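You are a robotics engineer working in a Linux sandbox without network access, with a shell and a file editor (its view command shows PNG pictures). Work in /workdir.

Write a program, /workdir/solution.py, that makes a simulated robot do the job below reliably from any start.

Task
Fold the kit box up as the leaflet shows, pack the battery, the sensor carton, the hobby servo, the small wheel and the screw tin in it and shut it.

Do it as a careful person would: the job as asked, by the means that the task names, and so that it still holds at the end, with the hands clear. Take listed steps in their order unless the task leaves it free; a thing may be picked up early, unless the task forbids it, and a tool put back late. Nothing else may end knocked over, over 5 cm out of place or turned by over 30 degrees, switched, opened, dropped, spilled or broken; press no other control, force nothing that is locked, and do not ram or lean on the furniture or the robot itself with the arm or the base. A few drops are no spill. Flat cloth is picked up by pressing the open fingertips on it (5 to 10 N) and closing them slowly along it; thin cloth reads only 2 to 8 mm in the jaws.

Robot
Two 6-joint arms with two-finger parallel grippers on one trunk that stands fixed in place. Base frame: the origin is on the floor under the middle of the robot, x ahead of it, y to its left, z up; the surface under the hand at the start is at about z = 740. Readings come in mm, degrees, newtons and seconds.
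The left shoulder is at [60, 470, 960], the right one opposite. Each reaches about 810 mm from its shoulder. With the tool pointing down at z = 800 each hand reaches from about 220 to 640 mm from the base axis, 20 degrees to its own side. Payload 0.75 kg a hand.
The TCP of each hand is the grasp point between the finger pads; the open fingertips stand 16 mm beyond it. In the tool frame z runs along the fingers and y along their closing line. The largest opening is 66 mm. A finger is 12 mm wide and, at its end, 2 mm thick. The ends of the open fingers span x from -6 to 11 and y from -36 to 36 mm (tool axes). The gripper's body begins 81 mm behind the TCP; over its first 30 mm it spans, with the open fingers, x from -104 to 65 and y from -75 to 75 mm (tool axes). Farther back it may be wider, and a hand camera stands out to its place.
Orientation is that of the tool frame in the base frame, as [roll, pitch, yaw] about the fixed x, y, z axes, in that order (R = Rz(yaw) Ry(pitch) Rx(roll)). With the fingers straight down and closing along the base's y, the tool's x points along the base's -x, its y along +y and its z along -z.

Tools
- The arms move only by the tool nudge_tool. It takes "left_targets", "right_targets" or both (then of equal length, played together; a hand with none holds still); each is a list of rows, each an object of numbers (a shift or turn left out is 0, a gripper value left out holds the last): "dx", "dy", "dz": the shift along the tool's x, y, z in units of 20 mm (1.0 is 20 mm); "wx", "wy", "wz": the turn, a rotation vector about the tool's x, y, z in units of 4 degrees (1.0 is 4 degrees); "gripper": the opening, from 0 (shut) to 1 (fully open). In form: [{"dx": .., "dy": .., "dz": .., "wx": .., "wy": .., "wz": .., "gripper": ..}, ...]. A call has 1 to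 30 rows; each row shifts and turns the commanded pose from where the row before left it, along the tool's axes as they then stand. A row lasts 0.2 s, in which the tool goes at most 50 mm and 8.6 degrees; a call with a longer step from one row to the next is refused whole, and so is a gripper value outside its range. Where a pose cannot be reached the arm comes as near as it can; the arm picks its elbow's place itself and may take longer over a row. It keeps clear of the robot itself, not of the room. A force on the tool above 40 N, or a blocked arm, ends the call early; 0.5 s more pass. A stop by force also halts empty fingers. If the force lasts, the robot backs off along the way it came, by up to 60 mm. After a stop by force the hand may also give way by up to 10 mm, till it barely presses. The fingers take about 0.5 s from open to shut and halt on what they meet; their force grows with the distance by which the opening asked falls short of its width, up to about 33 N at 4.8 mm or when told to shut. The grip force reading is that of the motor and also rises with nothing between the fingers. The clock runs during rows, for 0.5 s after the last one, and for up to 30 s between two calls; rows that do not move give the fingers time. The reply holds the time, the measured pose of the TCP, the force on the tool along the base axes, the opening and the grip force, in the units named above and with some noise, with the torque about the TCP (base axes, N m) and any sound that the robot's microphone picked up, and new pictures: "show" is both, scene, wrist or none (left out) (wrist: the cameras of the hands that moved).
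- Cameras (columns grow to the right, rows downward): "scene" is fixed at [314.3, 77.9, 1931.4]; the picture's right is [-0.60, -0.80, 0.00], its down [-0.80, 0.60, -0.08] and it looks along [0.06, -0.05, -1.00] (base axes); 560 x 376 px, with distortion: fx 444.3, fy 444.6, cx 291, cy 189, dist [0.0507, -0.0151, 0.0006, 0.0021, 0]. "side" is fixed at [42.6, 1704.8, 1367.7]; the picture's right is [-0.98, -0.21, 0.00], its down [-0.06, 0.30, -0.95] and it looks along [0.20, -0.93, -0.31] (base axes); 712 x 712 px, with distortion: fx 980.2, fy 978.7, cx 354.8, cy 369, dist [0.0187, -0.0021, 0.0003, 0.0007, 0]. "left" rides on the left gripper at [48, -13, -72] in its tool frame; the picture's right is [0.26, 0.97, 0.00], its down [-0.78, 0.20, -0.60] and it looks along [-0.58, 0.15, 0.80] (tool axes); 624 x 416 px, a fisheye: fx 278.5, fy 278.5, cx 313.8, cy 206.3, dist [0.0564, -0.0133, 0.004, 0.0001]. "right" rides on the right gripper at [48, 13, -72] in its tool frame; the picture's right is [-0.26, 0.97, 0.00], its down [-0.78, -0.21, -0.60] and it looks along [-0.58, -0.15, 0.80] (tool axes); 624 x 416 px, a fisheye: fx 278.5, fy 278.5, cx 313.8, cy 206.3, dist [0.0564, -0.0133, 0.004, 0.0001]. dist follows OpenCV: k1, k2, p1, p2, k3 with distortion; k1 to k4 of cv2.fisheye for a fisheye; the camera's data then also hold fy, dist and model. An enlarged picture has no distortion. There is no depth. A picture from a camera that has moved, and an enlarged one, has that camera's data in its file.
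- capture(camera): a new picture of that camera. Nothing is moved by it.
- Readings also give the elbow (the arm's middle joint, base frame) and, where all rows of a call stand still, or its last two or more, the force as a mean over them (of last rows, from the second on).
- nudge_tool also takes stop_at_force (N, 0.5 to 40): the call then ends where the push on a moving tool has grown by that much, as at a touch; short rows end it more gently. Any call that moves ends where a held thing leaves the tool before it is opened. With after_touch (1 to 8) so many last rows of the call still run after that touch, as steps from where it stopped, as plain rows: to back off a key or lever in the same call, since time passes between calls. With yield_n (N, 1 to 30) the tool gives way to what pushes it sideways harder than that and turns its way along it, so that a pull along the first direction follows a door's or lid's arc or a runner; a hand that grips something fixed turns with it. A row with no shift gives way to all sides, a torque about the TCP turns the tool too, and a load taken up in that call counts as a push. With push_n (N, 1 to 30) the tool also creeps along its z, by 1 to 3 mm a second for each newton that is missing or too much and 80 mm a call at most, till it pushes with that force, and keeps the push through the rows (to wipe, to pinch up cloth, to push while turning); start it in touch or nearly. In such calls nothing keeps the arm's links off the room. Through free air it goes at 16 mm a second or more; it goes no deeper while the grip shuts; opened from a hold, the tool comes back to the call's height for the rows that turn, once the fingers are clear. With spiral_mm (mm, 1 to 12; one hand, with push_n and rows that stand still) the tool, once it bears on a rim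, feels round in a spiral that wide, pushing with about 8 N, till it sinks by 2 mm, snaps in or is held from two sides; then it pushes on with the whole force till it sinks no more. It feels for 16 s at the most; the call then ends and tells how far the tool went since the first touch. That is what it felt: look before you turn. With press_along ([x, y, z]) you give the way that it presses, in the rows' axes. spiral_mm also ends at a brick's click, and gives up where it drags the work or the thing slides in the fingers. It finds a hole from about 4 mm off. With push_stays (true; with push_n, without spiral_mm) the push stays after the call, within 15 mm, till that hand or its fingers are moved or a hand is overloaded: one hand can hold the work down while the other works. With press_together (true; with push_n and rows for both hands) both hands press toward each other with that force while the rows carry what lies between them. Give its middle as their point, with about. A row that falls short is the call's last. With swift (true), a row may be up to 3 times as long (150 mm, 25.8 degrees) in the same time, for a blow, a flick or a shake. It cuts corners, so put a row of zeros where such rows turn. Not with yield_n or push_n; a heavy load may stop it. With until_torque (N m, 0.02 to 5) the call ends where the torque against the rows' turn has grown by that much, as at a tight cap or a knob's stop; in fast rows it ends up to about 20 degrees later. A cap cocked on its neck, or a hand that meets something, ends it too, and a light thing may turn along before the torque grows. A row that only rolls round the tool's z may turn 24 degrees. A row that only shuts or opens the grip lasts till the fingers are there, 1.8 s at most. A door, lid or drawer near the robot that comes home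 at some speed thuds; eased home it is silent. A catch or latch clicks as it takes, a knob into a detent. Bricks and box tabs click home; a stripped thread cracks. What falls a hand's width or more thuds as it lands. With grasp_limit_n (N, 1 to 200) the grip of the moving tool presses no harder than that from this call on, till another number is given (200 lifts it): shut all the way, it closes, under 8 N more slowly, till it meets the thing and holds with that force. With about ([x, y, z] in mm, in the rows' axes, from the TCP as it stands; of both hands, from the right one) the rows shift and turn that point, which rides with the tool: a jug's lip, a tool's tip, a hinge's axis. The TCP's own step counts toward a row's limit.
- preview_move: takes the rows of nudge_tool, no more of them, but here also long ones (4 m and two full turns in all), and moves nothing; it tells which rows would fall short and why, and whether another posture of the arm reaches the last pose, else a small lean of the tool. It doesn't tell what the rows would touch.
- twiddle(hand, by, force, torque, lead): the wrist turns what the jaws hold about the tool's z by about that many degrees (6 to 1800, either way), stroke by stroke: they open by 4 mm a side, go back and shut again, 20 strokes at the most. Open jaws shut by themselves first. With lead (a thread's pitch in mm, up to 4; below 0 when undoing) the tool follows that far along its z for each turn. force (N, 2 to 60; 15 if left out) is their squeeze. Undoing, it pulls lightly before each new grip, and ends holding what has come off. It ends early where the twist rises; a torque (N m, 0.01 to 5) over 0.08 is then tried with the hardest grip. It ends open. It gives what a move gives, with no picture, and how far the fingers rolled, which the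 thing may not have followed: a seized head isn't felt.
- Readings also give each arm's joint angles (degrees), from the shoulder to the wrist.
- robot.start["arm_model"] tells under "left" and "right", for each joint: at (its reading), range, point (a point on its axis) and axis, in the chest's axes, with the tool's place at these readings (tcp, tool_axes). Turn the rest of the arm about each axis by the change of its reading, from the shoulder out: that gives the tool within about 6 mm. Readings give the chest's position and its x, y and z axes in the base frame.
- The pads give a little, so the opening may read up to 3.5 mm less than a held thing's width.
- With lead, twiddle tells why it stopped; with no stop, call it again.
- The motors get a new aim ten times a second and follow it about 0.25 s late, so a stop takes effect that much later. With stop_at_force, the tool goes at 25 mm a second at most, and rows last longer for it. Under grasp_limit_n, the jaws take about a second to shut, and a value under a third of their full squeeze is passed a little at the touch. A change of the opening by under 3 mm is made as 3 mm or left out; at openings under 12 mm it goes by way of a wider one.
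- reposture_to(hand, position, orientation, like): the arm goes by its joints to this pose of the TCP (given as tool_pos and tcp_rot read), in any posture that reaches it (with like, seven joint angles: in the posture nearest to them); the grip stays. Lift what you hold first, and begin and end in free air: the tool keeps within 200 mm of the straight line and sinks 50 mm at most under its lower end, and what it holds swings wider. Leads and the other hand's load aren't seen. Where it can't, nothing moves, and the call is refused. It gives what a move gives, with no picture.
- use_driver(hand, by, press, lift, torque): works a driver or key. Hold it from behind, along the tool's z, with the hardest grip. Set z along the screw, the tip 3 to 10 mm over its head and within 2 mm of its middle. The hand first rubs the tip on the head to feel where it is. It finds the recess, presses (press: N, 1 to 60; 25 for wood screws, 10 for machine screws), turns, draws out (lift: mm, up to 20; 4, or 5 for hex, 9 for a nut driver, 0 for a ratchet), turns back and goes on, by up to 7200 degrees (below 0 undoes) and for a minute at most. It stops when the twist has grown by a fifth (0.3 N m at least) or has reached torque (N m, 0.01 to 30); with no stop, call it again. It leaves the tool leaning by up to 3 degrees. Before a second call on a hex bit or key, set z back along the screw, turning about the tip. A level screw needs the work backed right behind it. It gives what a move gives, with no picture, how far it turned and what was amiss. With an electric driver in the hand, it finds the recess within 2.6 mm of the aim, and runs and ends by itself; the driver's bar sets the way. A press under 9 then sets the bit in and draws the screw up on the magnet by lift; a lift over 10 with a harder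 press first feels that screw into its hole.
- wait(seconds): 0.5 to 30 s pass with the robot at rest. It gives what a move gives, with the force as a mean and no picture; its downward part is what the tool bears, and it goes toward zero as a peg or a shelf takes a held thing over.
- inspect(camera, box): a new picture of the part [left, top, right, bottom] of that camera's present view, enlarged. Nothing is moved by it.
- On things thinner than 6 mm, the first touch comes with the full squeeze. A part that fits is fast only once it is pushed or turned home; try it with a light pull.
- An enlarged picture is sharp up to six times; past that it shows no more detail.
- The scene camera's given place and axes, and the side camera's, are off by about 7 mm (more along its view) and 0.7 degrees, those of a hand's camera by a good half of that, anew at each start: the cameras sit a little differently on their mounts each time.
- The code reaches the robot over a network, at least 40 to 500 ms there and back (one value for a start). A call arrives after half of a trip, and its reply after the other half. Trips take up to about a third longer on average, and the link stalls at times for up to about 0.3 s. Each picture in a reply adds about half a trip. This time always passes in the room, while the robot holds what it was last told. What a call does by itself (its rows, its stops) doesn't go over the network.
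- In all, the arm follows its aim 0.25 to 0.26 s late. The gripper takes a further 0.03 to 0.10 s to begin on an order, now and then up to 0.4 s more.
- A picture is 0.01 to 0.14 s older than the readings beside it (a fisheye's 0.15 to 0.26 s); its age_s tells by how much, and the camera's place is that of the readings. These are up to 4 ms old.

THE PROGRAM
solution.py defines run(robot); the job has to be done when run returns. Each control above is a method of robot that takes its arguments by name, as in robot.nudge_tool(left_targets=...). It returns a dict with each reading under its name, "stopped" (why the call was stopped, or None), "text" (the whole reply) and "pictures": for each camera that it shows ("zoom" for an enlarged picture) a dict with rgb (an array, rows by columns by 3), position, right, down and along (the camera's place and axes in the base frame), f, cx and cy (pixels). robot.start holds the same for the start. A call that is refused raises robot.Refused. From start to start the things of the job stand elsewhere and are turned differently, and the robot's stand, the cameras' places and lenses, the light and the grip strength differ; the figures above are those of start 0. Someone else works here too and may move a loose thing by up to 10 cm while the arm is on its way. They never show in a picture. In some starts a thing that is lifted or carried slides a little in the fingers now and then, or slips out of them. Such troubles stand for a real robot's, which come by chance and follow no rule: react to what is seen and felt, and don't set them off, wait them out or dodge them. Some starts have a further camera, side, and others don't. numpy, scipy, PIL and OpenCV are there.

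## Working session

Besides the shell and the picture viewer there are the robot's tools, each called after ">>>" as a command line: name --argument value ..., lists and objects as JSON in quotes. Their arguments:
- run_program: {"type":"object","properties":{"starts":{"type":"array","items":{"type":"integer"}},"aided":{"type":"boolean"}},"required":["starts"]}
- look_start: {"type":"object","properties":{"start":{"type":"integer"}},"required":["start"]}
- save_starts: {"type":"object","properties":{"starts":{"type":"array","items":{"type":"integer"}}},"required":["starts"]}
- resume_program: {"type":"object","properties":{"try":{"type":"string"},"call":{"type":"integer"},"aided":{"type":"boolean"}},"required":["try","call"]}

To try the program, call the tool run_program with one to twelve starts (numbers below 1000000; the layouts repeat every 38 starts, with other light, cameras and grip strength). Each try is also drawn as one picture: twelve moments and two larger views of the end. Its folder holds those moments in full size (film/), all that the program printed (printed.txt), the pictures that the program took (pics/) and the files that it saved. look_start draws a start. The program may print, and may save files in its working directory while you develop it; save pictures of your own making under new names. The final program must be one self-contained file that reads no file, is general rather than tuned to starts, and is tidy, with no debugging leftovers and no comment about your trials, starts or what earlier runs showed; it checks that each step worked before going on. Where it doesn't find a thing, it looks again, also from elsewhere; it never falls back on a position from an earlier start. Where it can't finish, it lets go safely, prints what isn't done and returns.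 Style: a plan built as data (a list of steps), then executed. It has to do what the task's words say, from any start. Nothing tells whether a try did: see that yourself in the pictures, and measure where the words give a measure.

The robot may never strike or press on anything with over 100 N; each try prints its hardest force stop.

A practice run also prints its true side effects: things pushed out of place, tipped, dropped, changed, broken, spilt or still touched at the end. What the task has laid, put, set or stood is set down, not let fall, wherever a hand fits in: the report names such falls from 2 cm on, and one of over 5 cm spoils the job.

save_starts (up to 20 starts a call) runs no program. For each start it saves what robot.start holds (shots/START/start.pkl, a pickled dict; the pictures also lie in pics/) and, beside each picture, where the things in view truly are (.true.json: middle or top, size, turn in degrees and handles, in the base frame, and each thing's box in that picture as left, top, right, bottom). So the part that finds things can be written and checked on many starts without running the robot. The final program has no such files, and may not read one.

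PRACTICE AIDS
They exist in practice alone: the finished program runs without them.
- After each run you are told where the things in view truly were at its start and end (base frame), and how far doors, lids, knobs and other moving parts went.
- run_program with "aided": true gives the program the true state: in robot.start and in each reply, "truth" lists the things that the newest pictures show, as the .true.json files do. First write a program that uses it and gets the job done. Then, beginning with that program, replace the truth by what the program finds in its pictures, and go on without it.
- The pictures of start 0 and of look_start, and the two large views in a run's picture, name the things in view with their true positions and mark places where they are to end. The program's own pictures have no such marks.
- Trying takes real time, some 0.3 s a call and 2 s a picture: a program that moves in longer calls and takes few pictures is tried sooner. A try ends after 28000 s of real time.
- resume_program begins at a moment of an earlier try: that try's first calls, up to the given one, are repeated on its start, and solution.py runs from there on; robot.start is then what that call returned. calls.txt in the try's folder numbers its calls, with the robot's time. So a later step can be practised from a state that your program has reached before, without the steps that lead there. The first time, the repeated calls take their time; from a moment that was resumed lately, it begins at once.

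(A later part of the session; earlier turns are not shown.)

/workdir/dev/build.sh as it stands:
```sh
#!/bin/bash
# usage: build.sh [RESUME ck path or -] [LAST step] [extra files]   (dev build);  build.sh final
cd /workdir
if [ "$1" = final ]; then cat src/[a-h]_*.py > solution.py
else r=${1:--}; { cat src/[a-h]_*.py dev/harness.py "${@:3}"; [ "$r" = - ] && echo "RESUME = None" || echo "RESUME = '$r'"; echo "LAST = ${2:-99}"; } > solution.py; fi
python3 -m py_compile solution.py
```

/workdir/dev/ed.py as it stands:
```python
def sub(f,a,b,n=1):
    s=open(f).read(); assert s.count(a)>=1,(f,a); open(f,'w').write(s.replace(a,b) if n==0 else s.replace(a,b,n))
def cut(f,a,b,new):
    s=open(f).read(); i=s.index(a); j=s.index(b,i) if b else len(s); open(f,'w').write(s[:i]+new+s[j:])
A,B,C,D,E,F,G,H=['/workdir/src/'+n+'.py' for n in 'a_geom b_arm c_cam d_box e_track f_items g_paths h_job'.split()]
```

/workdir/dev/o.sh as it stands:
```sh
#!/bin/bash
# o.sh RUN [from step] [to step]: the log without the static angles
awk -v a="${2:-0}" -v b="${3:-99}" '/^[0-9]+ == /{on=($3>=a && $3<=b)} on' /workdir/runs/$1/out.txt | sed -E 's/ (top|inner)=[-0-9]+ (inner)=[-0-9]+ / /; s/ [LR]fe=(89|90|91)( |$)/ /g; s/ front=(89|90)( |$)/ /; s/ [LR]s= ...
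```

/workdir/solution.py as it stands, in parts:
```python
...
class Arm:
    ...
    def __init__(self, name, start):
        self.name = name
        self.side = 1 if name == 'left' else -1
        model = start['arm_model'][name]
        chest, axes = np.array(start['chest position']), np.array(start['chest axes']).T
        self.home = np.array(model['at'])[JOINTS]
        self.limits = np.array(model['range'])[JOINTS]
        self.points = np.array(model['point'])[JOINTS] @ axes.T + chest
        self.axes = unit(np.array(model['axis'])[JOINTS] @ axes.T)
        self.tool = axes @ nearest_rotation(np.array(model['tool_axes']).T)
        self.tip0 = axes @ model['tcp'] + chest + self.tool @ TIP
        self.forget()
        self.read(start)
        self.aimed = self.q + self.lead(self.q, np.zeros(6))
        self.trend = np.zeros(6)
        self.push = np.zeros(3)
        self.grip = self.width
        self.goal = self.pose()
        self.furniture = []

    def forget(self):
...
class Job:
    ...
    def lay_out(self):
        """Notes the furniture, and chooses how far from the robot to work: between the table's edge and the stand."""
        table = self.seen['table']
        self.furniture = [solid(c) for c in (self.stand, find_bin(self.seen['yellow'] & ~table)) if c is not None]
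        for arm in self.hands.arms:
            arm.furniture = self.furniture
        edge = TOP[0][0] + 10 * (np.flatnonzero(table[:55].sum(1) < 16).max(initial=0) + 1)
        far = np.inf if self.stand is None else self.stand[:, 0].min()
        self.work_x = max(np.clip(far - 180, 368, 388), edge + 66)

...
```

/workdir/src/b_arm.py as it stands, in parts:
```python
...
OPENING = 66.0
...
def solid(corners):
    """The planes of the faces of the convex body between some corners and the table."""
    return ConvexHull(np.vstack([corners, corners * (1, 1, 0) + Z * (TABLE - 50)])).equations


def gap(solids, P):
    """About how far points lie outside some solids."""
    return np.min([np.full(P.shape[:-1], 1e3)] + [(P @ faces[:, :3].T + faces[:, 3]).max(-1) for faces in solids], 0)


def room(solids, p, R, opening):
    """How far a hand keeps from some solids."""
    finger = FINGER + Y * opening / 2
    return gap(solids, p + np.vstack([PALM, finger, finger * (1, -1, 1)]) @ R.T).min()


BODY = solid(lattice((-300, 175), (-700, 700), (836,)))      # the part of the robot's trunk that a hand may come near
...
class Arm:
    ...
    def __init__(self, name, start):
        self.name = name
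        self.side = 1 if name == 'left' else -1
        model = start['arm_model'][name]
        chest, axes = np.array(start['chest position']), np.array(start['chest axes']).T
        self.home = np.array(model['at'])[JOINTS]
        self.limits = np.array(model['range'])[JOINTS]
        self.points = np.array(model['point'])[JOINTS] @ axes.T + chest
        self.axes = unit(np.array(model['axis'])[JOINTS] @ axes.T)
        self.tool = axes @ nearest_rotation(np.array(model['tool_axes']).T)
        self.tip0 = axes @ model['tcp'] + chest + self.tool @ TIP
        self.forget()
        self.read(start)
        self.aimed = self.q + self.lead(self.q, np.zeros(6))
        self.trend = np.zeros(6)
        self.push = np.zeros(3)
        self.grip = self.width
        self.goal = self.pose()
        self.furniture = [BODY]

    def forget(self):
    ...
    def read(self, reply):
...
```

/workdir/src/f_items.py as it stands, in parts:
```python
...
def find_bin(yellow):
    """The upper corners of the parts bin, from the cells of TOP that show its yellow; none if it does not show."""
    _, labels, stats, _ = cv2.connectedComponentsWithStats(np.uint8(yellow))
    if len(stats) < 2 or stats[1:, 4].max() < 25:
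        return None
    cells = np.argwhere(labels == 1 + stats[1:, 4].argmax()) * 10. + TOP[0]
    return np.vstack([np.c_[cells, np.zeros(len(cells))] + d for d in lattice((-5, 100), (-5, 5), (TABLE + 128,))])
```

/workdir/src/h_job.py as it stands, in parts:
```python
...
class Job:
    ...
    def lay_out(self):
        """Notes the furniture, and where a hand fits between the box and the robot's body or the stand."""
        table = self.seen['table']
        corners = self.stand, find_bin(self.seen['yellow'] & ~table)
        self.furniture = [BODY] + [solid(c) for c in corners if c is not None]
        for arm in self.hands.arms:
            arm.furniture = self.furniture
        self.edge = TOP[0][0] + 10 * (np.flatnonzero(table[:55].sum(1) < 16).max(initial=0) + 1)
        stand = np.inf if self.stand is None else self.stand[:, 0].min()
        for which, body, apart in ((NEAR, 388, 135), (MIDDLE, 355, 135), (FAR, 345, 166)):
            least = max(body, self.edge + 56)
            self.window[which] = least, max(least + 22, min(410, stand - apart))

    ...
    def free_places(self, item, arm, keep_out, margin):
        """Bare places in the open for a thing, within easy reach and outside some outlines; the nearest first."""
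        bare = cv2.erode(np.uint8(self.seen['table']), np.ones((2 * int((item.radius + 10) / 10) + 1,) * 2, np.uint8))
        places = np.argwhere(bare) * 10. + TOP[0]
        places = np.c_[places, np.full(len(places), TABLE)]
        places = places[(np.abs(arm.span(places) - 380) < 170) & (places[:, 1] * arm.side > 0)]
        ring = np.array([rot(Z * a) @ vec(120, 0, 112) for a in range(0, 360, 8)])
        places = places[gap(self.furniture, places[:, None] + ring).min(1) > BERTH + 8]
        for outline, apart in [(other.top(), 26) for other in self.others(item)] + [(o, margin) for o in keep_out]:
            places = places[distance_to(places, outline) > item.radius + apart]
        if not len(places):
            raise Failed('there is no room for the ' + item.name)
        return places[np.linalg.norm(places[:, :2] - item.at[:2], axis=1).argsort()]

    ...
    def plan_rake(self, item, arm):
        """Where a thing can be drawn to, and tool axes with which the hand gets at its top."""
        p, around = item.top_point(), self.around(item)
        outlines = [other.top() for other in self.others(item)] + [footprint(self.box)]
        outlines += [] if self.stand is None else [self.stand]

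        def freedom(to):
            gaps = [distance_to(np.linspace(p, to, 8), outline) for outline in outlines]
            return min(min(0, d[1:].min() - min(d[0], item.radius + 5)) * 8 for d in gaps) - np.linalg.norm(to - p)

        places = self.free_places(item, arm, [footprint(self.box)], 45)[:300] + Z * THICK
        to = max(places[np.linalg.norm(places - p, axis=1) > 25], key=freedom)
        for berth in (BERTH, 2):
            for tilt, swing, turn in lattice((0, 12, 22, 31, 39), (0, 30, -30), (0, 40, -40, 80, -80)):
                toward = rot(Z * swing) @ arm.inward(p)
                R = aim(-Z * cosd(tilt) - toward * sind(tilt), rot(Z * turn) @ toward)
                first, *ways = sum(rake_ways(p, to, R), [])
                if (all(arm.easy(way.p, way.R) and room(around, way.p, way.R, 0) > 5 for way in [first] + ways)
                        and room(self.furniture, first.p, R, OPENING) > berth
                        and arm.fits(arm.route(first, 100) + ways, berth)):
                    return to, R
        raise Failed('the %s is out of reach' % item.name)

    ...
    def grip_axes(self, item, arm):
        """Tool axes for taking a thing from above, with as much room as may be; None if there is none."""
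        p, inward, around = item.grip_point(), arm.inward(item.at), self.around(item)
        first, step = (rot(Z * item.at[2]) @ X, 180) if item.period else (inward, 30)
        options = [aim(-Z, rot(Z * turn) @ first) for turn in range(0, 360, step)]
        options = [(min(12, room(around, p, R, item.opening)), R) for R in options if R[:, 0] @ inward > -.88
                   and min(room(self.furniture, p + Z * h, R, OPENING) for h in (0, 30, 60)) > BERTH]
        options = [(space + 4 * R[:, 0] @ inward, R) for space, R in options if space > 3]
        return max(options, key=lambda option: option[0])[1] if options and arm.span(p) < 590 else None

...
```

```bash
cd /workdir && python3 - <<'E'
exec(open('/workdir/dev/ed.py').read())
sub(H,"""corners = self.stand, find_bin(self.seen['yellow'] & ~table)
        self.furniture = [BODY] + [solid(c) for c in corners if c is not None]
        for arm in self.hands.arms:
            arm.furniture = self.furniture""","""self.furniture = [solid(c) for c in (self.stand, find_bin(self.seen['yellow'] & ~table)) if c is not None]
        for arm in self.hands.arms:
            arm.furniture = [BODY] + self.furniture""")
sub(H,"        self.furniture = [BODY]\n","        self.furniture = []\n")
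sub(H,"gap(self.furniture, places[:, None] + ring)","gap(arm.furniture, places[:, None] + ring)")
sub(H,"room(self.furniture, first.p, R, OPENING)","room(arm.furniture, first.p, R, OPENING)")
sub(H,"room(self.furniture, p + Z * h, R, OPENING)","room(arm.furniture, p + Z * h, R, OPENING)")
E
python3 dev/fake.py 12 | cut -c1-330; dev/build.sh - 99
```

```text
12 840s x 375 398 edge 200; S; S; S; S; S; S; S; RAKE; servo [237 262]->[320 260]; [320 270] || fold up the far side: gap 13; fold down the inner wall: gap 10; fold up the far wing: gap 14; pack the hobby servo: body -5
[2, 0, 83, 91, 20, 61, 1, 36, 31, 32, 32, 70, 69, 52, 19, 33, 25, 32, 23, 24, 94]
```

>>> run_program --starts '[15,3,27,25,1,16]' --aided true

```text
start 15: the program ran to its end; ended at 916 s after 255 calls; force stops 0; side effects: none; picture: runs/073_start15/film.png
truly, at the start (base frame, mm): kit box middle [362.0, 133.0, 741.0], turned 177.0 degrees; battery middle [450.0, 559.0, 749.0], turned 120.0 degrees; kit box inside top [362.0, 131.0, 743.0], turned 177.0 degrees; sensor carton middle [306.0, 393.0, 750.0], turned -142.0 degrees; hobby servo middle [510.0, 344.0, 750.0], turned 99.0 degrees; small wheel middle [255.0, -309.0, 750.0], turned -163.0 degrees; screw tin middle [597.0, -202.0, 750.0], turned -105.0 degrees; kit box back wall middle [356.0, 10.0, 741.0], turned to -0.0 degrees (shut 90.0, open 0.0); kit box lid middle [349.0, -108.0, 741.0], turned to 0.0 degrees (shut 90.0, open 0.0); kit box right back ear middle [238.0, 17.0, 741.0], turned to 0.0 degrees (shut 90.0, open 0.0); kit box left back ear middle [473.0, 4.0, 741.0], turned to 0.0 degrees (shut 90.0, open 0.0); kit box right lid wing middle [241.0, -105.0, 741.0], turned to 0.0 degrees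 (shut 90.0, open 0.0); kit box left lid wing middle [457.0, -117.0, 741.0], turned to 0.0 degrees (shut 90.0, open 0.0); kit box lid flap middle [343.0, -221.0, 741.0], turned to 0.0 degrees (shut 90.0, open 0.0); kit box right side middle [244.0, 140.0, 741.0], turned to 0.0 degrees (shut 90.0, open 0.0); kit box left side middle [480.0, 127.0, 741.0], turned to 0.0 degrees (shut 90.0, open 0.0)
truly, at the end (base frame, mm): kit box middle [403.0, 23.0, 741.0], turned 178.0 degrees; battery middle [372.0, 18.0, 752.0], turned 178.0 degrees; kit box inside top [403.0, 22.0, 743.0], turned 178.0 degrees; sensor carton middle [439.0, 64.0, 753.0], turned 88.0 degrees; hobby servo middle [366.0, 73.0, 753.0], turned -2.0 degrees; small wheel middle [433.0, -30.0, 753.0], turned -124.0 degrees; screw tin middle [363.0, -37.0, 753.0], turned -39.0 degrees; kit box wall top middle [406.0, 117.0, 794.0], turned to 94.8 degrees (shut 90.0, open 0.0); kit box back wall middle [400.0, -74.0, 768.0], turned to 87.8 degrees (shut 90.0, open 0.0); kit box front wall middle [406.0, 120.0, 768.0], turned to 89.5 degrees (shut 90.0, open 0.0); kit box inner wall middle [406.0, 113.0, 768.0], turned to 84.4 degrees (shut 90.0, open 0.0); kit box lid flap middle [406.0, 109.0, 766.0], turned to 85.5 degrees (shut 90.0, open 0.0); kit box left back ear middle [462.0, -72.0, 767.0], turned to 89.5 degrees (shut 90.0, open 0.0); kit box right back ear middle [338.0, -68.0, 768.0], turned to 89.6 degrees (shut 90.0, open 0.0); kit box left front ear middle [468.0, 115.0, 767.0], turned to 89.6 degrees (shut 90.0, open 0.0); kit box right front ear middle [344.0, 119.0, 768.0], turned to 89.6 degrees (shut 90.0, open 0.0)
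truly, parts that move: kit box back wall turns from 90 (shut) to 0 (open) degrees: -0 at the start, -0.2 to 90.5 on the way, 87.8 at the end; kit box lid turns from 90 (shut) to 0 (open) degrees: 0 at the start, -2.9 to 92.6 on the way, 92.6 at the end; kit box right back ear turns from 90 (shut) to 0 (open) degrees: 0 at the start, -72.6 to 159 on the way, 89.6 at the end; kit box left back ear turns from 90 (shut) to 0 (open) degrees: 0 at the start, -75 to 154.5 on the way, 89.5 at the end; kit box right lid wing turns from 90 (shut) to 0 (open) degrees: 0 at the start, 0 to 162.4 on the way, 95.7 at the end; kit box left lid wing turns from 90 (shut) to 0 (open) degrees: 0 at the start, 0 to 167.8 on the way, 97.9 at the end; kit box lid flap turns from 90 (shut) to 0 (open) degrees: 0 at the start, 0 to 116 on the way, 85.5 at the end; kit box right side turns from 90 (shut) to 0 (open) degrees: 0 at the start, 0 to 159.2 on the way, 90.9 at the end

start 3: the program ran to its end; ended at 845 s after 223 calls; force stops 0; side effects: none; picture: runs/073_start3/film.png
truly, at the start (base frame, mm): kit box middle [486.0, 12.0, 741.0], turned -167.0 degrees; battery middle [362.0, 390.0, 749.0], turned 179.0 degrees; kit box inside top [487.0, 10.0, 743.0], turned -167.0 degrees; sensor carton middle [636.0, 255.0, 750.0], turned 59.0 degrees; hobby servo middle [553.0, 316.0, 750.0], turned 107.0 degrees; small wheel middle [549.0, -454.0, 750.0], turned 15.0 degrees; screw tin middle [426.0, -387.0, 750.0], turned -74.0 degrees; kit box right front ear middle [343.0, 104.0, 741.0], turned to -0.0 degrees (shut 90.0, open 0.0); kit box wall top middle [451.0, 161.0, 741.0], turned to -0.0 degrees (shut 90.0, open 0.0); kit box inner wall middle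 [444.0, 189.0, 741.0], turned to -0.0 degrees (shut 90.0, open 0.0); kit box front wall middle [458.0, 132.0, 741.0], turned to -0.0 degrees (shut 90.0, open 0.0); kit box right side middle [371.0, -16.0, 741.0], turned to 0.0 degrees (shut 90.0, open 0.0); kit box right back ear middle [400.0, -135.0, 741.0], turned to 0.0 degrees (shut 90.0, open 0.0); kit box left front ear middle [573.0, 158.0, 741.0], turned to -0.0 degrees (shut 90.0, open 0.0); kit box right lid wing middle [438.0, -251.0, 741.0], turned to 0.0 degrees (shut 90.0, open 0.0); kit box left side middle [601.0, 39.0, 741.0], turned to 0.0 degrees (shut 90.0, open 0.0)
truly, at the end (base frame, mm): kit box middle [403.0, 25.0, 741.0], turned 180.0 degrees; battery middle [374.0, 23.0, 752.0], turned -180.0 degrees; kit box inside top [403.0, 23.0, 743.0], turned 180.0 degrees; sensor carton middle [437.0, 66.0, 753.0], turned -91.0 degrees; hobby servo middle [362.0, 76.0, 753.0], turned 0.0 degrees; small wheel middle [435.0, -23.0, 753.0], turned 103.0 degrees; screw tin middle [364.0, -39.0, 753.0], turned -58.0 degrees; kit box wall top middle [404.0, 119.0, 794.0], turned to 94.2 degrees (shut 90.0, open 0.0); kit box back wall middle [403.0, -72.0, 768.0], turned to 87.8 degrees (shut 90.0, open 0.0); kit box front wall middle [404.0, 122.0, 768.0], turned to 89.5 degrees (shut 90.0, open 0.0); kit box inner wall middle [404.0, 115.0, 768.0], turned to 85.0 degrees (shut 90.0, open 0.0); kit box lid flap middle [404.0, 110.0, 766.0], turned to 85.5 degrees (shut 90.0, open 0.0); kit box right front ear middle [341.0, 119.0, 768.0], turned to 89.6 degrees (shut 90.0, open 0.0); kit box left front ear middle [466.0, 119.0, 768.0], turned to 89.6 degrees (shut 90.0, open 0.0); kit box right back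 ear middle [341.0, -68.0, 768.0], turned to 89.6 degrees (shut 90.0, open 0.0); kit box left back ear middle [465.0, -68.0, 768.0], turned to 89.5 degrees (shut 90.0, open 0.0)
truly, parts that move: kit box right front ear turns from 90 (shut) to 0 (open) degrees: -0 at the start, -70 to 154 on the way, 89.6 at the end; kit box wall top turns from 90 (shut) to 0 (open) degrees: -0 at the start, -0.2 to 94.4 on the way, 94.2 at the end; kit box inner wall turns from 90 (shut) to 0 (open) degrees: -0 at the start, -0 to 99.9 on the way, 85 at the end; kit box front wall turns from 90 (shut) to 0 (open) degrees: -0 at the start, -0.1 to 90.5 on the way, 89.5 at the end; kit box right side turns from 90 (shut) to 0 (open) degrees: 0 at the start, 0 to 158.3 on the way, 89.8 at the end; kit box right back ear turns from 90 (shut) to 0 (open) degrees: 0 at the start, -69.9 to 156.1 on the way, 89.6 at the end; kit box left front ear turns from 90 (shut) to 0 (open) degrees: -0 at the start, -76.1 to 148 on the way, 89.6 at the end; kit box right lid wing turns from 90 (shut) to 0 (open) degrees: 0 at the start, 0 to 160.7 on the way, 93.7 at the end

start 27: the program ran to its end; ended at 1031 s after 265 calls; force stops 2, the hardest at 43 N; side effects: none; picture: runs/073_start27/film.png
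truly, at the start (base frame, mm): kit box middle [493.0, 69.0, 741.0], turned 161.0 degrees; battery middle [441.0, 408.0, 749.0], turned -61.0 degrees; kit box inside top [492.0, 68.0, 743.0], turned 161.0 degrees; sensor carton middle [642.0, 329.0, 750.0], turned 12.0 degrees; hobby servo middle [390.0, 314.0, 750.0], turned 63.0 degrees; small wheel middle [506.0, -363.0, 750.0], turned -92.0 degrees; screw tin middle [607.0, -431.0, 750.0], turned 15.0 degrees; kit box lid middle [414.0, -159.0, 741.0], turned to 0.0 degrees (shut 90.0, open 0.0); kit box right lid wing middle [311.0, -127.0, 741.0], turned to 0.0 degrees (shut 90.0, open 0.0); kit box lid flap middle [377.0, -266.0, 741.0], turned to 0.0 degrees (shut 90.0, open 0.0); kit box back wall middle [453.0, -47.0, 741.0], turned to -0.0 degrees (shut 90.0, open 0.0); kit box left lid wing middle [515.0, -197.0, 741.0], turned to 0.0 degrees (shut 90.0, open 0.0); kit box right back ear middle [341.0, -8.0, 741.0], turned to 0.0 degrees (shut 90.0, open 0.0); kit box right front ear middle [421.0, 224.0, 741.0], turned to -0.0 degrees (shut 90.0, open 0.0); kit box right side middle [381.0, 108.0, 741.0], turned to 0.0 degrees (shut 90.0, open 0.0); kit box left back ear middle [565.0, -85.0, 741.0], turned to 0.0 degrees (shut 90.0, open 0.0)
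truly, at the end (base frame, mm): kit box middle [522.0, 85.0, 741.0], turned -119.0 degrees; battery middle [499.0, 61.0, 752.0], turned 56.0 degrees; kit box inside top [523.0, 84.0, 743.0], turned -119.0 degrees; sensor carton middle [500.0, 134.0, 753.0], turned -29.0 degrees; hobby servo middle [458.0, 73.0, 753.0], turned 57.0 degrees; small wheel middle [563.0, 98.0, 753.0], turned 95.0 degrees; screw tin middle [530.0, 32.0, 753.0], turned 152.0 degrees; kit box wall top middle [440.0, 131.0, 794.0], turned to 93.4 degrees (shut 90.0, open 0.0); kit box inner wall middle [444.0, 129.0, 768.0], turned to 85.8 degrees (shut 90.0, open 0.0); kit box front wall middle [437.0, 132.0, 768.0], turned to 89.5 degrees (shut 90.0, open 0.0); kit box lid flap middle [570.0, 57.0, 954.0], turned to 67.4 degrees (shut 90.0, open 0.0); kit box left front ear middle [471.0, 184.0, 767.0], turned to 89.6 degrees (shut 90.0, open 0.0); kit box right front ear middle [410.0, 76.0, 768.0], turned to 89.6 degrees (shut 90.0, open 0.0); kit box left side middle [566.0, 164.0, 768.0], turned to 91.4 degrees (shut 90.0, open 0.0); kit box right side middle [477.0, 5.0, 768.0], turned to 89.6 degrees (shut 90.0, open 0.0); kit box left lid wing middle [637.0, 114.0, 863.0], turned to 102.0 degrees (shut 90.0, open 0.0)
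truly, parts that move: kit box lid turns from 90 (shut) to 0 (open) degrees: 0 at the start, -2.6 to 80.8 on the way, 64 at the end; kit box right lid wing turns from 90 (shut) to 0 (open) degrees: 0 at the start, 0 to 164.9 on the way, 98.5 at the end; kit box lid flap turns from 90 (shut) to 0 (open) degrees: 0 at the start, 0 to 115.7 on the way, 67.4 at the end; kit box back wall turns from 90 (shut) to 0 (open) degrees: -0 at the start, -0.2 to 90.6 on the way, 44.4 at the end; kit box left lid wing turns from 90 (shut) to 0 (open) degrees: 0 at the start, 0 to 172 on the way, 102 at the end; kit box right back ear turns from 90 (shut) to 0 (open) degrees: 0 at the start, -70.6 to 160.4 on the way, 94.4 at the end; kit box right front ear turns from 90 (shut) to 0 (open) degrees: -0 at the start, -70.6 to 152.6 on the way, 89.6 at the end; kit box right side turns from 90 (shut) to 0 (open) degrees: 0 at the start, 0 to 158.5 on the way, 89.6 at the end
Trouble trying to shut the lid: stopped in row 28 (left hand): the force on the tool passed its limit at 40 N (the readings are from after the stop); the commanded pose is now the measured one
Trouble trying to shut the lid: stopped in row 22 (right hand): the force on the tool passed its limit at 43 N (the readings are from after the stop); the commanded pose is now the measured one
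Trouble trying to shut the lid: the box is not where it was
Trouble trying to shut the lid: the left hand did not land on the box

start 25: the program ran to its end; ended at 434 s after 128 calls; force stops 1, the hardest at 44 N; side effects: none; picture: runs/073_start25/film.png
truly, at the start (base frame, mm): kit box middle [354.0, 150.0, 741.0], turned -178.0 degrees; battery middle [370.0, 424.0, 749.0], turned -57.0 degrees; kit box inside top [354.0, 148.0, 743.0], turned -178.0 degrees; sensor carton middle [422.0, 522.0, 750.0], turned 12.0 degrees; hobby servo middle [481.0, 387.0, 750.0], turned 78.0 degrees; small wheel middle [281.0, -290.0, 750.0], turned -90.0 degrees; screw tin middle [373.0, -337.0, 750.0], turned -33.0 degrees; kit box inner wall middle [348.0, 332.0, 741.0], turned to -0.0 degrees (shut 90.0, open 0.0); kit box wall top middle [349.0, 303.0, 741.0], turned to -0.0 degrees (shut 90.0, open 0.0); kit box front wall middle [350.0, 273.0, 741.0], turned to -0.0 degrees (shut 90.0, open 0.0); kit box left front ear middle [468.0, 276.0, 741.0], turned to -0.0 degrees (shut 90.0, open 0.0); kit box right front ear middle [232.0, 269.0, 741.0], turned to -0.0 degrees (shut 90.0, open 0.0); kit box left side middle [472.0, 153.0, 741.0], turned to 0.0 degrees (shut 90.0, open 0.0); kit box right side middle [235.0, 146.0, 741.0], turned to 0.0 degrees (shut 90.0, open 0.0); kit box right back ear middle [239.0, 24.0, 741.0], turned to 0.0 degrees (shut 90.0, open 0.0); kit box back wall middle [357.0, 27.0, 741.0], turned to -0.0 degrees (shut 90.0, open 0.0)
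truly, at the end (base frame, mm): kit box middle [391.0, 62.0, 741.0], turned -179.0 degrees; battery middle [370.0, 424.0, 749.0], turned -57.0 degrees; kit box inside top [391.0, 61.0, 743.0], turned -179.0 degrees; sensor carton middle [422.0, 522.0, 750.0], turned 12.0 degrees; hobby servo middle [481.0, 387.0, 750.0], turned 78.0 degrees; small wheel middle [312.0, -392.0, 750.0], turned -90.0 degrees; screw tin middle [392.0, -391.0, 750.0], turned -33.0 degrees; kit box inner wall middle [390.0, 169.0, 801.0], turned to 74.1 degrees (shut 90.0, open 0.0); kit box wall top middle [389.0, 192.0, 787.0], turned to 30.0 degrees (shut 90.0, open 0.0); kit box front wall middle [390.0, 175.0, 763.0], turned to 52.0 degrees (shut 90.0, open 0.0); kit box left front ear middle [451.0, 157.0, 767.0], turned to 88.6 degrees (shut 90.0, open 0.0); kit box right front ear middle [328.0, 155.0, 767.0], turned to 89.2 degrees (shut 90.0, open 0.0); kit box left side middle [481.0, 63.0, 768.0], turned to 91.9 degrees (shut 90.0, open 0.0); kit box right side middle [300.0, 62.0, 768.0], turned to 91.9 degrees (shut 90.0, open 0.0); leaflet middle [681.0, 196.0, 873.0], turned -87.0 degrees; kit box left back ear middle [502.0, -52.0, 769.0], turned to -42.2 degrees (shut 90.0, open 0.0)
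truly, parts that move: kit box inner wall turns from 90 (shut) to 0 (open) degrees: -0 at the start, -0 to 126.1 on the way, 74.1 at the end; kit box wall top turns from 90 (shut) to 0 (open) degrees: -0 at the start, -0.1 to 60.9 on the way, 30 at the end; kit box front wall turns from 90 (shut) to 0 (open) degrees: -0 at the start, -0.2 to 90.6 on the way, 52 at the end; kit box left front ear turns from 90 (shut) to 0 (open) degrees: -0 at the start, -76.4 to 150.6 on the way, 88.6 at the end; kit box right front ear turns from 90 (shut) to 0 (open) degrees: -0 at the start, -64.7 to 153.3 on the way, 89.2 at the end; kit box left side turns from 90 (shut) to 0 (open) degrees: 0 at the start, 0 to 160.3 on the way, 91.9 at the end; kit box right side turns from 90 (shut) to 0 (open) degrees: 0 at the start, 0 to 156.8 on the way, 91.9 at the end; kit box right back ear turns from 90 (shut) to 0 (open) degrees: 0 at the start, -64.7 to 0.1 on the way, -33.1 at the end
Trouble trying to fold down the inner wall: the tabs did not click
Trouble trying to fold down the inner wall: the box is not where it was
Trouble trying to fold down the inner wall: stopped in row 5 (left hand): the force on the tool passed its limit at 44 N (the readings are from after the stop); the commanded pose is now the measured one
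Trouble trying to fold down the inner wall: the box is not where it was

start 1: the program ran to its end; ended at 808 s after 235 calls; force stops 0; side effects: none; picture: runs/073_start1/film.png
truly, at the start (base frame, mm): kit box middle [373.0, 34.0, 741.0], turned 168.0 degrees; battery middle [309.0, 475.0, 749.0], turned -81.0 degrees; kit box inside top [372.0, 32.0, 743.0], turned 168.0 degrees; sensor carton middle [578.0, 318.0, 750.0], turned 172.0 degrees; hobby servo middle [338.0, 389.0, 750.0], turned -110.0 degrees; small wheel middle [364.0, -425.0, 750.0], turned -38.0 degrees; screw tin middle [546.0, -292.0, 750.0], turned 117.0 degrees; kit box right front ear middle [283.0, 178.0, 741.0], turned to -0.0 degrees (shut 90.0, open 0.0); kit box right back ear middle [232.0, -62.0, 741.0], turned to 0.0 degrees (shut 90.0, open 0.0); kit box back wall middle [347.0, -87.0, 741.0], turned to -0.0 degrees (shut 90.0, open 0.0); kit box front wall middle [398.0, 154.0, 741.0], turned to -0.0 degrees (shut 90.0, open 0.0); kit box wall top middle [404.0, 184.0, 741.0], turned to -0.0 degrees (shut 90.0, open 0.0); kit box inner wall middle [411.0, 212.0, 741.0], turned to -0.0 degrees (shut 90.0, open 0.0); kit box right side middle [257.0, 58.0, 741.0], turned to 0.0 degrees (shut 90.0, open 0.0); kit box right lid wing middle [216.0, -183.0, 741.0], turned to 0.0 degrees (shut 90.0, open 0.0); kit box lid middle [323.0, -202.0, 741.0], turned to 0.0 degrees (shut 90.0, open 0.0)
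truly, at the end (base frame, mm): kit box middle [401.0, 24.0, 741.0], turned 179.0 degrees; battery middle [369.0, 22.0, 752.0], turned -2.0 degrees; kit box inside top [401.0, 23.0, 743.0], turned 179.0 degrees; sensor carton middle [672.0, 312.0, 750.0], turned 171.0 degrees; hobby servo middle [338.0, 389.0, 750.0], turned -110.0 degrees; small wheel middle [364.0, -425.0, 750.0], turned -38.0 degrees; screw tin middle [548.0, -348.0, 750.0], turned 118.0 degrees; kit box lid flap middle [393.0, -317.0, 762.0], turned to 65.9 degrees (shut 90.0, open 0.0); kit box lid middle [395.0, -217.0, 742.0], turned to -0.0 degrees (shut 90.0, open 0.0); kit box left lid wing middle [481.0, -222.0, 762.0], turned to 93.7 degrees (shut 90.0, open 0.0); kit box right lid wing middle [311.0, -218.0, 762.0], turned to 98.8 degrees (shut 90.0, open 0.0); parts bin middle [700.0, 470.0, 802.0], turned -94.0 degrees; kit box back wall middle [398.0, -99.0, 742.0], turned to 0.0 degrees (shut 90.0, open 0.0); kit box left back ear middle [460.0, -70.0, 767.0], turned to 90.2 degrees (shut 90.0, open 0.0); kit box right back ear middle [337.0, -67.0, 767.0], turned to 91.3 degrees (shut 90.0, open 0.0); kit box left front ear middle [465.0, 116.0, 767.0], turned to 89.6 degrees (shut 90.0, open 0.0)
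truly, parts that move: kit box right front ear turns from 90 (shut) to 0 (open) degrees: -0 at the start, -71.7 to 153.2 on the way, 89.6 at the end; kit box right back ear turns from 90 (shut) to 0 (open) degrees: 0 at the start, -71.7 to 157.5 on the way, 91.3 at the end; kit box back wall turns from 90 (shut) to 0 (open) degrees: -0 at the start, -0.2 to 0.2 on the way, 0 at the end; kit box front wall turns from 90 (shut) to 0 (open) degrees: -0 at the start, -0.2 to 90.5 on the way, 89.5 at the end; kit box wall top turns from 90 (shut) to 0 (open) degrees: -0 at the start, -0.1 to 95 on the way, 83.1 at the end; kit box inner wall turns from 90 (shut) to 0 (open) degrees: -0 at the start, -0 to 103.4 on the way, 96.1 at the end; kit box right side turns from 90 (shut) to 0 (open) degrees: 0 at the start, 0 to 158.9 on the way, 91.2 at the end; kit box right lid wing turns from 90 (shut) to 0 (open) degrees: 0 at the start, 0 to 165.4 on the way, 98.8 at the end
Trouble trying to pack the sensor carton: the fingertips did not land on the sensor carton
Trouble trying to pack the sensor carton: the sensor carton is out of reach
Trouble trying to pack the sensor carton: the sensor carton is out of reach
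Trouble trying to pack the sensor carton: the sensor carton is out of reach

start 16: the program ran to its end; ended at 797 s after 229 calls; force stops 0; side effects: none; picture: runs/073_start16/film.png
truly, at the start (base frame, mm): kit box middle [474.0, -54.0, 741.0], turned 4.0 degrees; battery middle [458.0, 367.0, 749.0], turned 6.0 degrees; kit box inside top [474.0, -53.0, 743.0], turned 4.0 degrees; sensor carton middle [593.0, 356.0, 750.0], turned -173.0 degrees; hobby servo middle [351.0, 405.0, 750.0], turned -38.0 degrees; small wheel middle [423.0, -364.0, 750.0], turned -20.0 degrees; screw tin middle [615.0, -302.0, 750.0], turned -137.0 degrees; kit box left lid wing middle [348.0, 182.0, 741.0], turned to 0.0 degrees (shut 90.0, open 0.0); kit box lid middle [456.0, 186.0, 741.0], turned to 0.0 degrees (shut 90.0, open 0.0); kit box lid flap middle [447.0, 299.0, 741.0], turned to 0.0 degrees (shut 90.0, open 0.0); kit box left side middle [356.0, -63.0, 741.0], turned to 0.0 degrees (shut 90.0, open 0.0); kit box left back ear middle [347.0, 59.0, 741.0], turned to 0.0 degrees (shut 90.0, open 0.0); kit box left front ear middle [366.0, -186.0, 741.0], turned to -0.0 degrees (shut 90.0, open 0.0); kit box back wall middle [465.0, 69.0, 741.0], turned to -0.0 degrees (shut 90.0, open 0.0); kit box right lid wing middle [563.0, 198.0, 741.0], turned to 0.0 degrees (shut 90.0, open 0.0); kit box front wall middle [484.0, -177.0, 741.0], turned to -0.0 degrees (shut 90.0, open 0.0)
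truly, at the end (base frame, mm): kit box middle [404.0, -21.0, 741.0], turned -1.0 degrees; battery middle [375.0, -13.0, 752.0], turned -1.0 degrees; kit box inside top [404.0, -20.0, 743.0], turned -1.0 degrees; sensor carton middle [440.0, 32.0, 753.0], turned 89.0 degrees; hobby servo middle [369.0, 39.0, 753.0], turned 179.0 degrees; small wheel middle [433.0, -64.0, 753.0], turned 53.0 degrees; screw tin middle [363.0, -69.0, 753.0], turned -65.0 degrees; kit box wall top middle [402.0, -115.0, 794.0], turned to 94.1 degrees (shut 90.0, open 0.0); kit box back wall middle [406.0, 76.0, 768.0], turned to 87.8 degrees (shut 90.0, open 0.0); kit box front wall middle [402.0, -118.0, 768.0], turned to 89.5 degrees (shut 90.0, open 0.0); kit box inner wall middle [402.0, -111.0, 768.0], turned to 85.1 degrees (shut 90.0, open 0.0); kit box lid flap middle [403.0, -107.0, 766.0], turned to 85.5 degrees (shut 90.0, open 0.0); kit box left back ear middle [344.0, 73.0, 768.0], turned to 89.5 degrees (shut 90.0, open 0.0); kit box right front ear middle [464.0, -116.0, 767.0], turned to 89.6 degrees (shut 90.0, open 0.0); kit box right back ear middle [468.0, 71.0, 767.0], turned to 89.5 degrees (shut 90.0, open 0.0); kit box left front ear middle [340.0, -114.0, 768.0], turned to 89.6 degrees (shut 90.0, open 0.0)
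truly, parts that move: kit box left lid wing turns from 90 (shut) to 0 (open) degrees: 0 at the start, 0 to 161.7 on the way, 95.5 at the end; kit box lid turns from 90 (shut) to 0 (open) degrees: 0 at the start, -2.8 to 93.8 on the way, 93.8 at the end; kit box lid flap turns from 90 (shut) to 0 (open) degrees: 0 at the start, 0 to 111.8 on the way, 85.5 at the end; kit box left side turns from 90 (shut) to 0 (open) degrees: 0 at the start, 0 to 158.7 on the way, 90 at the end; kit box left back ear turns from 90 (shut) to 0 (open) degrees: 0 at the start, -71.2 to 155.8 on the way, 89.5 at the end; kit box left front ear turns from 90 (shut) to 0 (open) degrees: -0 at the start, -71.2 to 153.6 on the way, 89.6 at the end; kit box back wall turns from 90 (shut) to 0 (open) degrees: -0 at the start, -0.2 to 90.5 on the way, 87.8 at the end; kit box right lid wing turns from 90 (shut) to 0 (open) degrees: 0 at the start, 0 to 166.4 on the way, 97 at the end
```

```bash
cd /workdir; python3 dev/sum.py 073; dev/o.sh 073_start25 8 8 | cut -c1-170 | head -30; dev/o.sh 073_start27 20 20 | cut -c1-170 | head -24;  dev/o.sh 073_start1 16 16 | cut -c1-170 | head -12
```

```text
073_start1 2@19: . . 2 5 20 95 3@42: . . 3 14 20 94 4@67: -41 89 5@73: . . -42 89 6@88: . . 7@93: 0/0 17/0 44/16 8@102: 44/16 cc . 9@110: -41 90 10@118: . . -39 92 11@128: . . -0 14 23 94 98 12@152: . . . 1 17 miss[-11  7  0] 94 13@173: . . 0 15 22 66 14@192: . . 16@208: miss[ 8 -2 -13] <<212 the fingertips did not land on the sensor carton>> <<219 the sensor carton is out of reach>> <<226 the sensor carton is out of reach>> <<233 the sensor carton is out of reach>> <<235 GAVE UP pack the sensor carton>>
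073_start15 2@19: . . 2 17 95 3@39: . . 3 15 22 94 4@64: -41 90 5@70: . . -41 91 6@85: . . 7@90: 0/-1 14/-0 46/14 8@100: 46/13 cc . 9@106: -41 89 10@114: . . -40 93 11@124: . . -0 15 25 95 12@144: . . 1 17 miss[-14  7  1] miss[-15 13 -2] 53 100 13@164: . . 3 19 68 14@179: . . 19@222: rake 20@235: 0 5 90/86 DONE t=901
073_start16 2@19: . . . 2 18 93 3@42: 3 16 94 4@54: -40 89 5@60: -42 90 6@65: . . 7@70: 0/0 14/-0 46/13 8@80: 45/16 cc . 9@86: -41 88 10@94: -39 92 11@99: . . 2 17 -6(96!) 95 12@120: 1 13 26 98 13@134: . . 3 9 22 62 14@153: . . 16@168: rake 20@209: 1 5 86/88 DONE t=781
073_start25 2@26: . . 1 18 95 3@45: 2 15 21 94 4@61: -36 89 5@67: -43 89 6@72: . . 7@77: 1/-0 6(14!)/1 24/1 40/24 8@90: SHARE0.50 31(39!)/28 <<100 the tabs did not click>> 90/92 SHARE0.21 52/65 <<108 the box is not where it was>> 91/92 ERR[-6 22 1] SHARE0.52 75(52!)/57 miss[-2 18 32] <<118 stopped in row 5 (left hand): the force on the tool passed its limit at 44 N>> 92/92 SHARE0.29 52/65 <<126 the box is not where it was>> <<128 GAVE UP fold down the inner wall>>
073_start27 2@19: . . . 2 17 95 3@43: 3 14 20 93 4@59: -40 92 5@65: -42 90 6@70: . . 7@75: 2/-1 12/1 46/14 8@85: 36(45!)/22 cc . 9@91: -41 87 10@99: -38 95 11@104: . . -0 16 92 93 94(99!) 100 12@126: 3 18 miss[-10 14 -6] 46 103 13@141: . . 0 22(16!) 66 14@156: . . 16@172: rake 20@213: 1 6 <<227 stopped in row 28 (left hand): the force on the tool passed its limit at 40 N>> 83/93 <<238 stopped in row 22 (right hand): the force on the tool passed its limit at 43 N>> SHARE0.44 95/81 miss[ 7 -12 -3] miss[16 16 8] ERR[-53 -40 -40] SHARE0.19 90/89 <<256 the box is not where it was>> ERR[26 -18  0] SHARE0.44 85/90 miss[-3 -9 -13] <<263 the left hand did not land on the box>> <<265 GAVE UP shut the lid>>
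073_start3 2@12: . . . 2 17 96 3@35: 2 15 21 94 4@51: -39 92 5@57: -43 88 6@62: . . 7@67: 0/-0 16/1 44/15 8@76: 44/17 cc . 9@82: -42 88 10@90: -39 92 11@95: . . 1 16 24 95 12@115: 1 17 miss[-11  8  2] 94 104 13@131: . . 5(0!) 18 65 14@146: . . 16@162: rake 20@203: 1 5 85/92 DONE t=829
90 == 8 fold down the inner wall t=291
91 look l [393.7 64.9 181.9] err [4.7 1.9 -1.1] share 0.50/18 s18 front=31(39) inner=28(28) | front=39 Rs=92 Rbe=-33 Ls=92 Lfe=88 Lbe=-42
93 miss [-0.7 0.8 4. ] l [-46 -92 20] F[4 -4 4] w11 | r [-2 72 3] F[0 -1 21] w0
94 miss [0.2 0.1 -0.3] l [-47 -93 19] F[3 -4 4] w8 | r [75 -89 56] F[0 4 30] w0
96 miss [0.1 0.6 0.8] l [-47 -93 19] F[1 -2 4] w8 | r [75 -92 57] F[3 8 29] w0
98 miss [0.9 1.6 -3.3] l [-48 -93 19] F[0 -1 4] w8 | r [76 -85 53] F[1 5 30] w0
100 TROUBLE the tabs did not click ['lock_front']
100 at l [-45 -90 89] F[0 0 -2] w46 | r [-1 102 128] F[-2 -2 0] w0
101 peek trouble front=52 Rbe=-33 Ls=92 Lfe=88 Lbe=-42
106 found again [393.7 64.9 181.9]
107 look l [393.7 63.5 180.8] err [5.7 0.5 -0.2] share 0.91/1 Rs=90(92) Ls=92(92) | front=52 Rs=92 Ls=92 Lfe=88
108 look l [393.7 63.5 180.8] err [5.7 0.5 -0.2] share 0.21/18 s-99 front=52(52) inner=65(74) | front=52 Rs=92 Ls=92 Lfe=88 Lbe=-42
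108 TROUBLE the box is not where it was ['lock_front', 'gauge_front', 'look', 'look']
108 at l [0 -157 130] F[3 0 0] w66 | r [248 291 289] F[1 -1 0] w0
109 peek trouble front=52 Rs=92 Ls=92 Lfe=88 Lbe=-42
113 found again [393.7 63.5 180.8]
114 look l [393.4 62.7 180.7] err [5.4 -0.3 -0.3] share 0.92/1 Rs=91(92) Ls=92(92) | front=52 Rs=92 Ls=92 Lfe=88
115 look l [386.4 86.2 181.2] err [-1.6 23.2 0.2] share 0.52/18 s46 front=75(52) inner=57(74) | front=52 Rs=92 Ls=92 Lfe=88 Lbe=-42
116 miss [1.4 3.3 -1.3] l [-9 -133 131] F[1 -1 1] w66 | r [1 73 3] F[3 5 28] w0
118 miss [-2.3 18.4 31.9] l [-47 -75 48] F[0 0 0] w44 | r [0 73 3] F[1 2 5] w0
118 TROUBLE stopped in row 5 (left hand): the force on the tool passed its limit at 44 N (the readings are from after the stop); the commanded pose is now the measured on
118 at l [-47 -75 48] F[0 0 0] w44 | r [0 73 3] F[1 2 5] w0
119 peek trouble front=63 Rs=92 Rfe=107 Rbe=-33 Ls=92 Lfe=103
124 found again [392.3 63. 181.2]
125 look l [395.8 62.9 180.1] err [4.8 0.9 -0.9] share 0.94/1 Rs=92(92) Ls=92(92) | front=52 Rs=92 Rbe=-33 Ls=92 
126 look l [395.8 62.9 180.1] err [4.8 0.9 -0.9] share 0.29/18 s-99 front=52(52) inner=65(74) | front=52 Rs=92 Ls=92 Lbe=-42
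126 TROUBLE the box is not where it was ['lock_front', 'gauge_front', 'look', 'look']
126 at l [0 -157 131] F[4 -1 0] w66 | r [247 294 289] F[0 0 1] w0
127 peek trouble front=52 Rs=92 Ls=92 Lbe=-42
128 GAVE UP fold down the inner wall
213 == 20 shut the lid t=762
214 look r [405.2 19.3 178.6] err [-2.8 -3.7 -0.4] share 0.80/2 s102 back=1(?) | flap=67 Rw=98 Lw=102
216 miss [2.1 -3.6 2.2] l [2 -90 60] F[3 -5 27] w0 | r [2 339 148] F[-2 -1 -1] w66
217 miss [4.1 -1.2 -3.7] l [2 -89 60] F[3 -3 29] w0 | r [4 331 20] F[-1 -1 0] w2
221 look r [407.4 17.7 179. ] err [-1.6 -4.3 -1. ] share 0.77/2 s62 back=6(?) | flap=67 Rw=98 
224 miss [0.9 0.9 -3.6] l [3 -92 60] F[-1 -1 25] w0 | r [1 79 65] F[1 5 2] w66
226 miss [1.7 0.9 -2.5] l [0 -152 95] F[-3 2 0] w0 | r [2 72 56] F[1 3 3] w66
227 TROUBLE stopped in row 28 (left hand): the force on the tool passed its limit at 40 N (the readings are from after the stop); the commanded pose is now the measured o
227 at l [-4 -74 93] F[0 0 0] w0 | r [-4 79 54] F[1 1 1] w66
228 peek trouble back=87 lid=81 flap=69 Rbe=89 Lbe=90
233 found again [407.4 17.7 179. ]
235 look l [414.2 8.8 178.5] err [-0.8 -3.2 -0.5] share 0.56/18 s75 back=83(?) lid=93(?) | flap=67 Rw=98 
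237 miss [2.7 -1.4 1.8] l [3 -87 60] F[2 -1 25] w0 | r [258 248 289] F[0 -1 -1] w66
238 TROUBLE stopped in row 22 (right hand): the force on the tool passed its limit at 43 N (the readings are from after the stop); the commanded pose is now the measured 
238 at l [-17 -111 60] F[2 -3 7] w0 | r [-38 52 145] F[-5 -2 1] w66
239 peek trouble lid=59 flap=67 Rbe=98 Rw=102 
243 found again [484.9 5.7 200.5]
244 look l [468.9 42.6 200.3] err [0.9 -1.4 -0.7] share 0.44/18 s44 back=95(?) lid=81(?) | flap=67 Ls=91 Lw=102
246 miss [0.1 -1.3 1.7] l [0 -87 59] F[2 -5 29] w0 | r [395 147 289] F[0 -1 0] w66
248 miss [7. -11.7 -2.9] l [15 -101 31] F[0 -1 1] w0 | r [7 67 66] F[4 2 1] w66
250 miss [3.9 -9.5 -3. ] l [1 -151 93] F[-1 0 -2] w0 | r [4 62 55] F[6 3 2] w66
251 miss [16.4 15.8 8. ] l [16 -70 66] F[-1 0 1] w0 | r [4 62 55] F[5 2 0] w66
253 miss [1.3 -3.6 -3.4] l [1 -62 52] F[0 1 1] w0 | r [12 44 38] F[5 3 3] w66
256 look l [468.9 42.6 200.3] err [-53.1 -41.4 -40.7] share 0.19/18 s-99 back=90(?) lid=89(64) | lid=64 flap=67 Rbe=94 Rw=98 
208 == 16 pack the sensor carton t=728
209 look r [396.9 24.6 178.2] err [-4.1 0.6 -0.8] share 0.83/1 | 
210 item sensor carton [580. 314. 171.] 0.87 true [578.0, 318.0, 750.0] 172.0
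211 item sensor carton [581. 313. 171.] 0.87 true [578.0, 318.0, 750.0] 172.0
212 miss [8.1 -2. -13.4] l [-167 -295 7] F[-2 0 2] w0 | r [2 299 150] F[1 1 1] w66
212 TROUBLE the fingertips did not land on the sensor carton ['pack', 'grasp', 'rake', 'rake']
212 at l [-167 -295 7] F[-2 0 2] w0 | r [2 299 150] F[1 1 1] w66
213 peek trouble flap=66 Rw=99 Lbe=90 Lw=94
217 found again [396.9 24.6 178.2]
218 look r [396.1 24.9 178.3] err [-4.9 0.9 -0.7] share 0.80/1 | 
219 item sensor carton [678. 305. 169.5] 0.87 true [672.0, 312.0, 750.0] 171.0
219 TROUBLE the sensor carton is out of reach ['pack', 'grasp', 'rake', 'rake', 'plan_rake']
```

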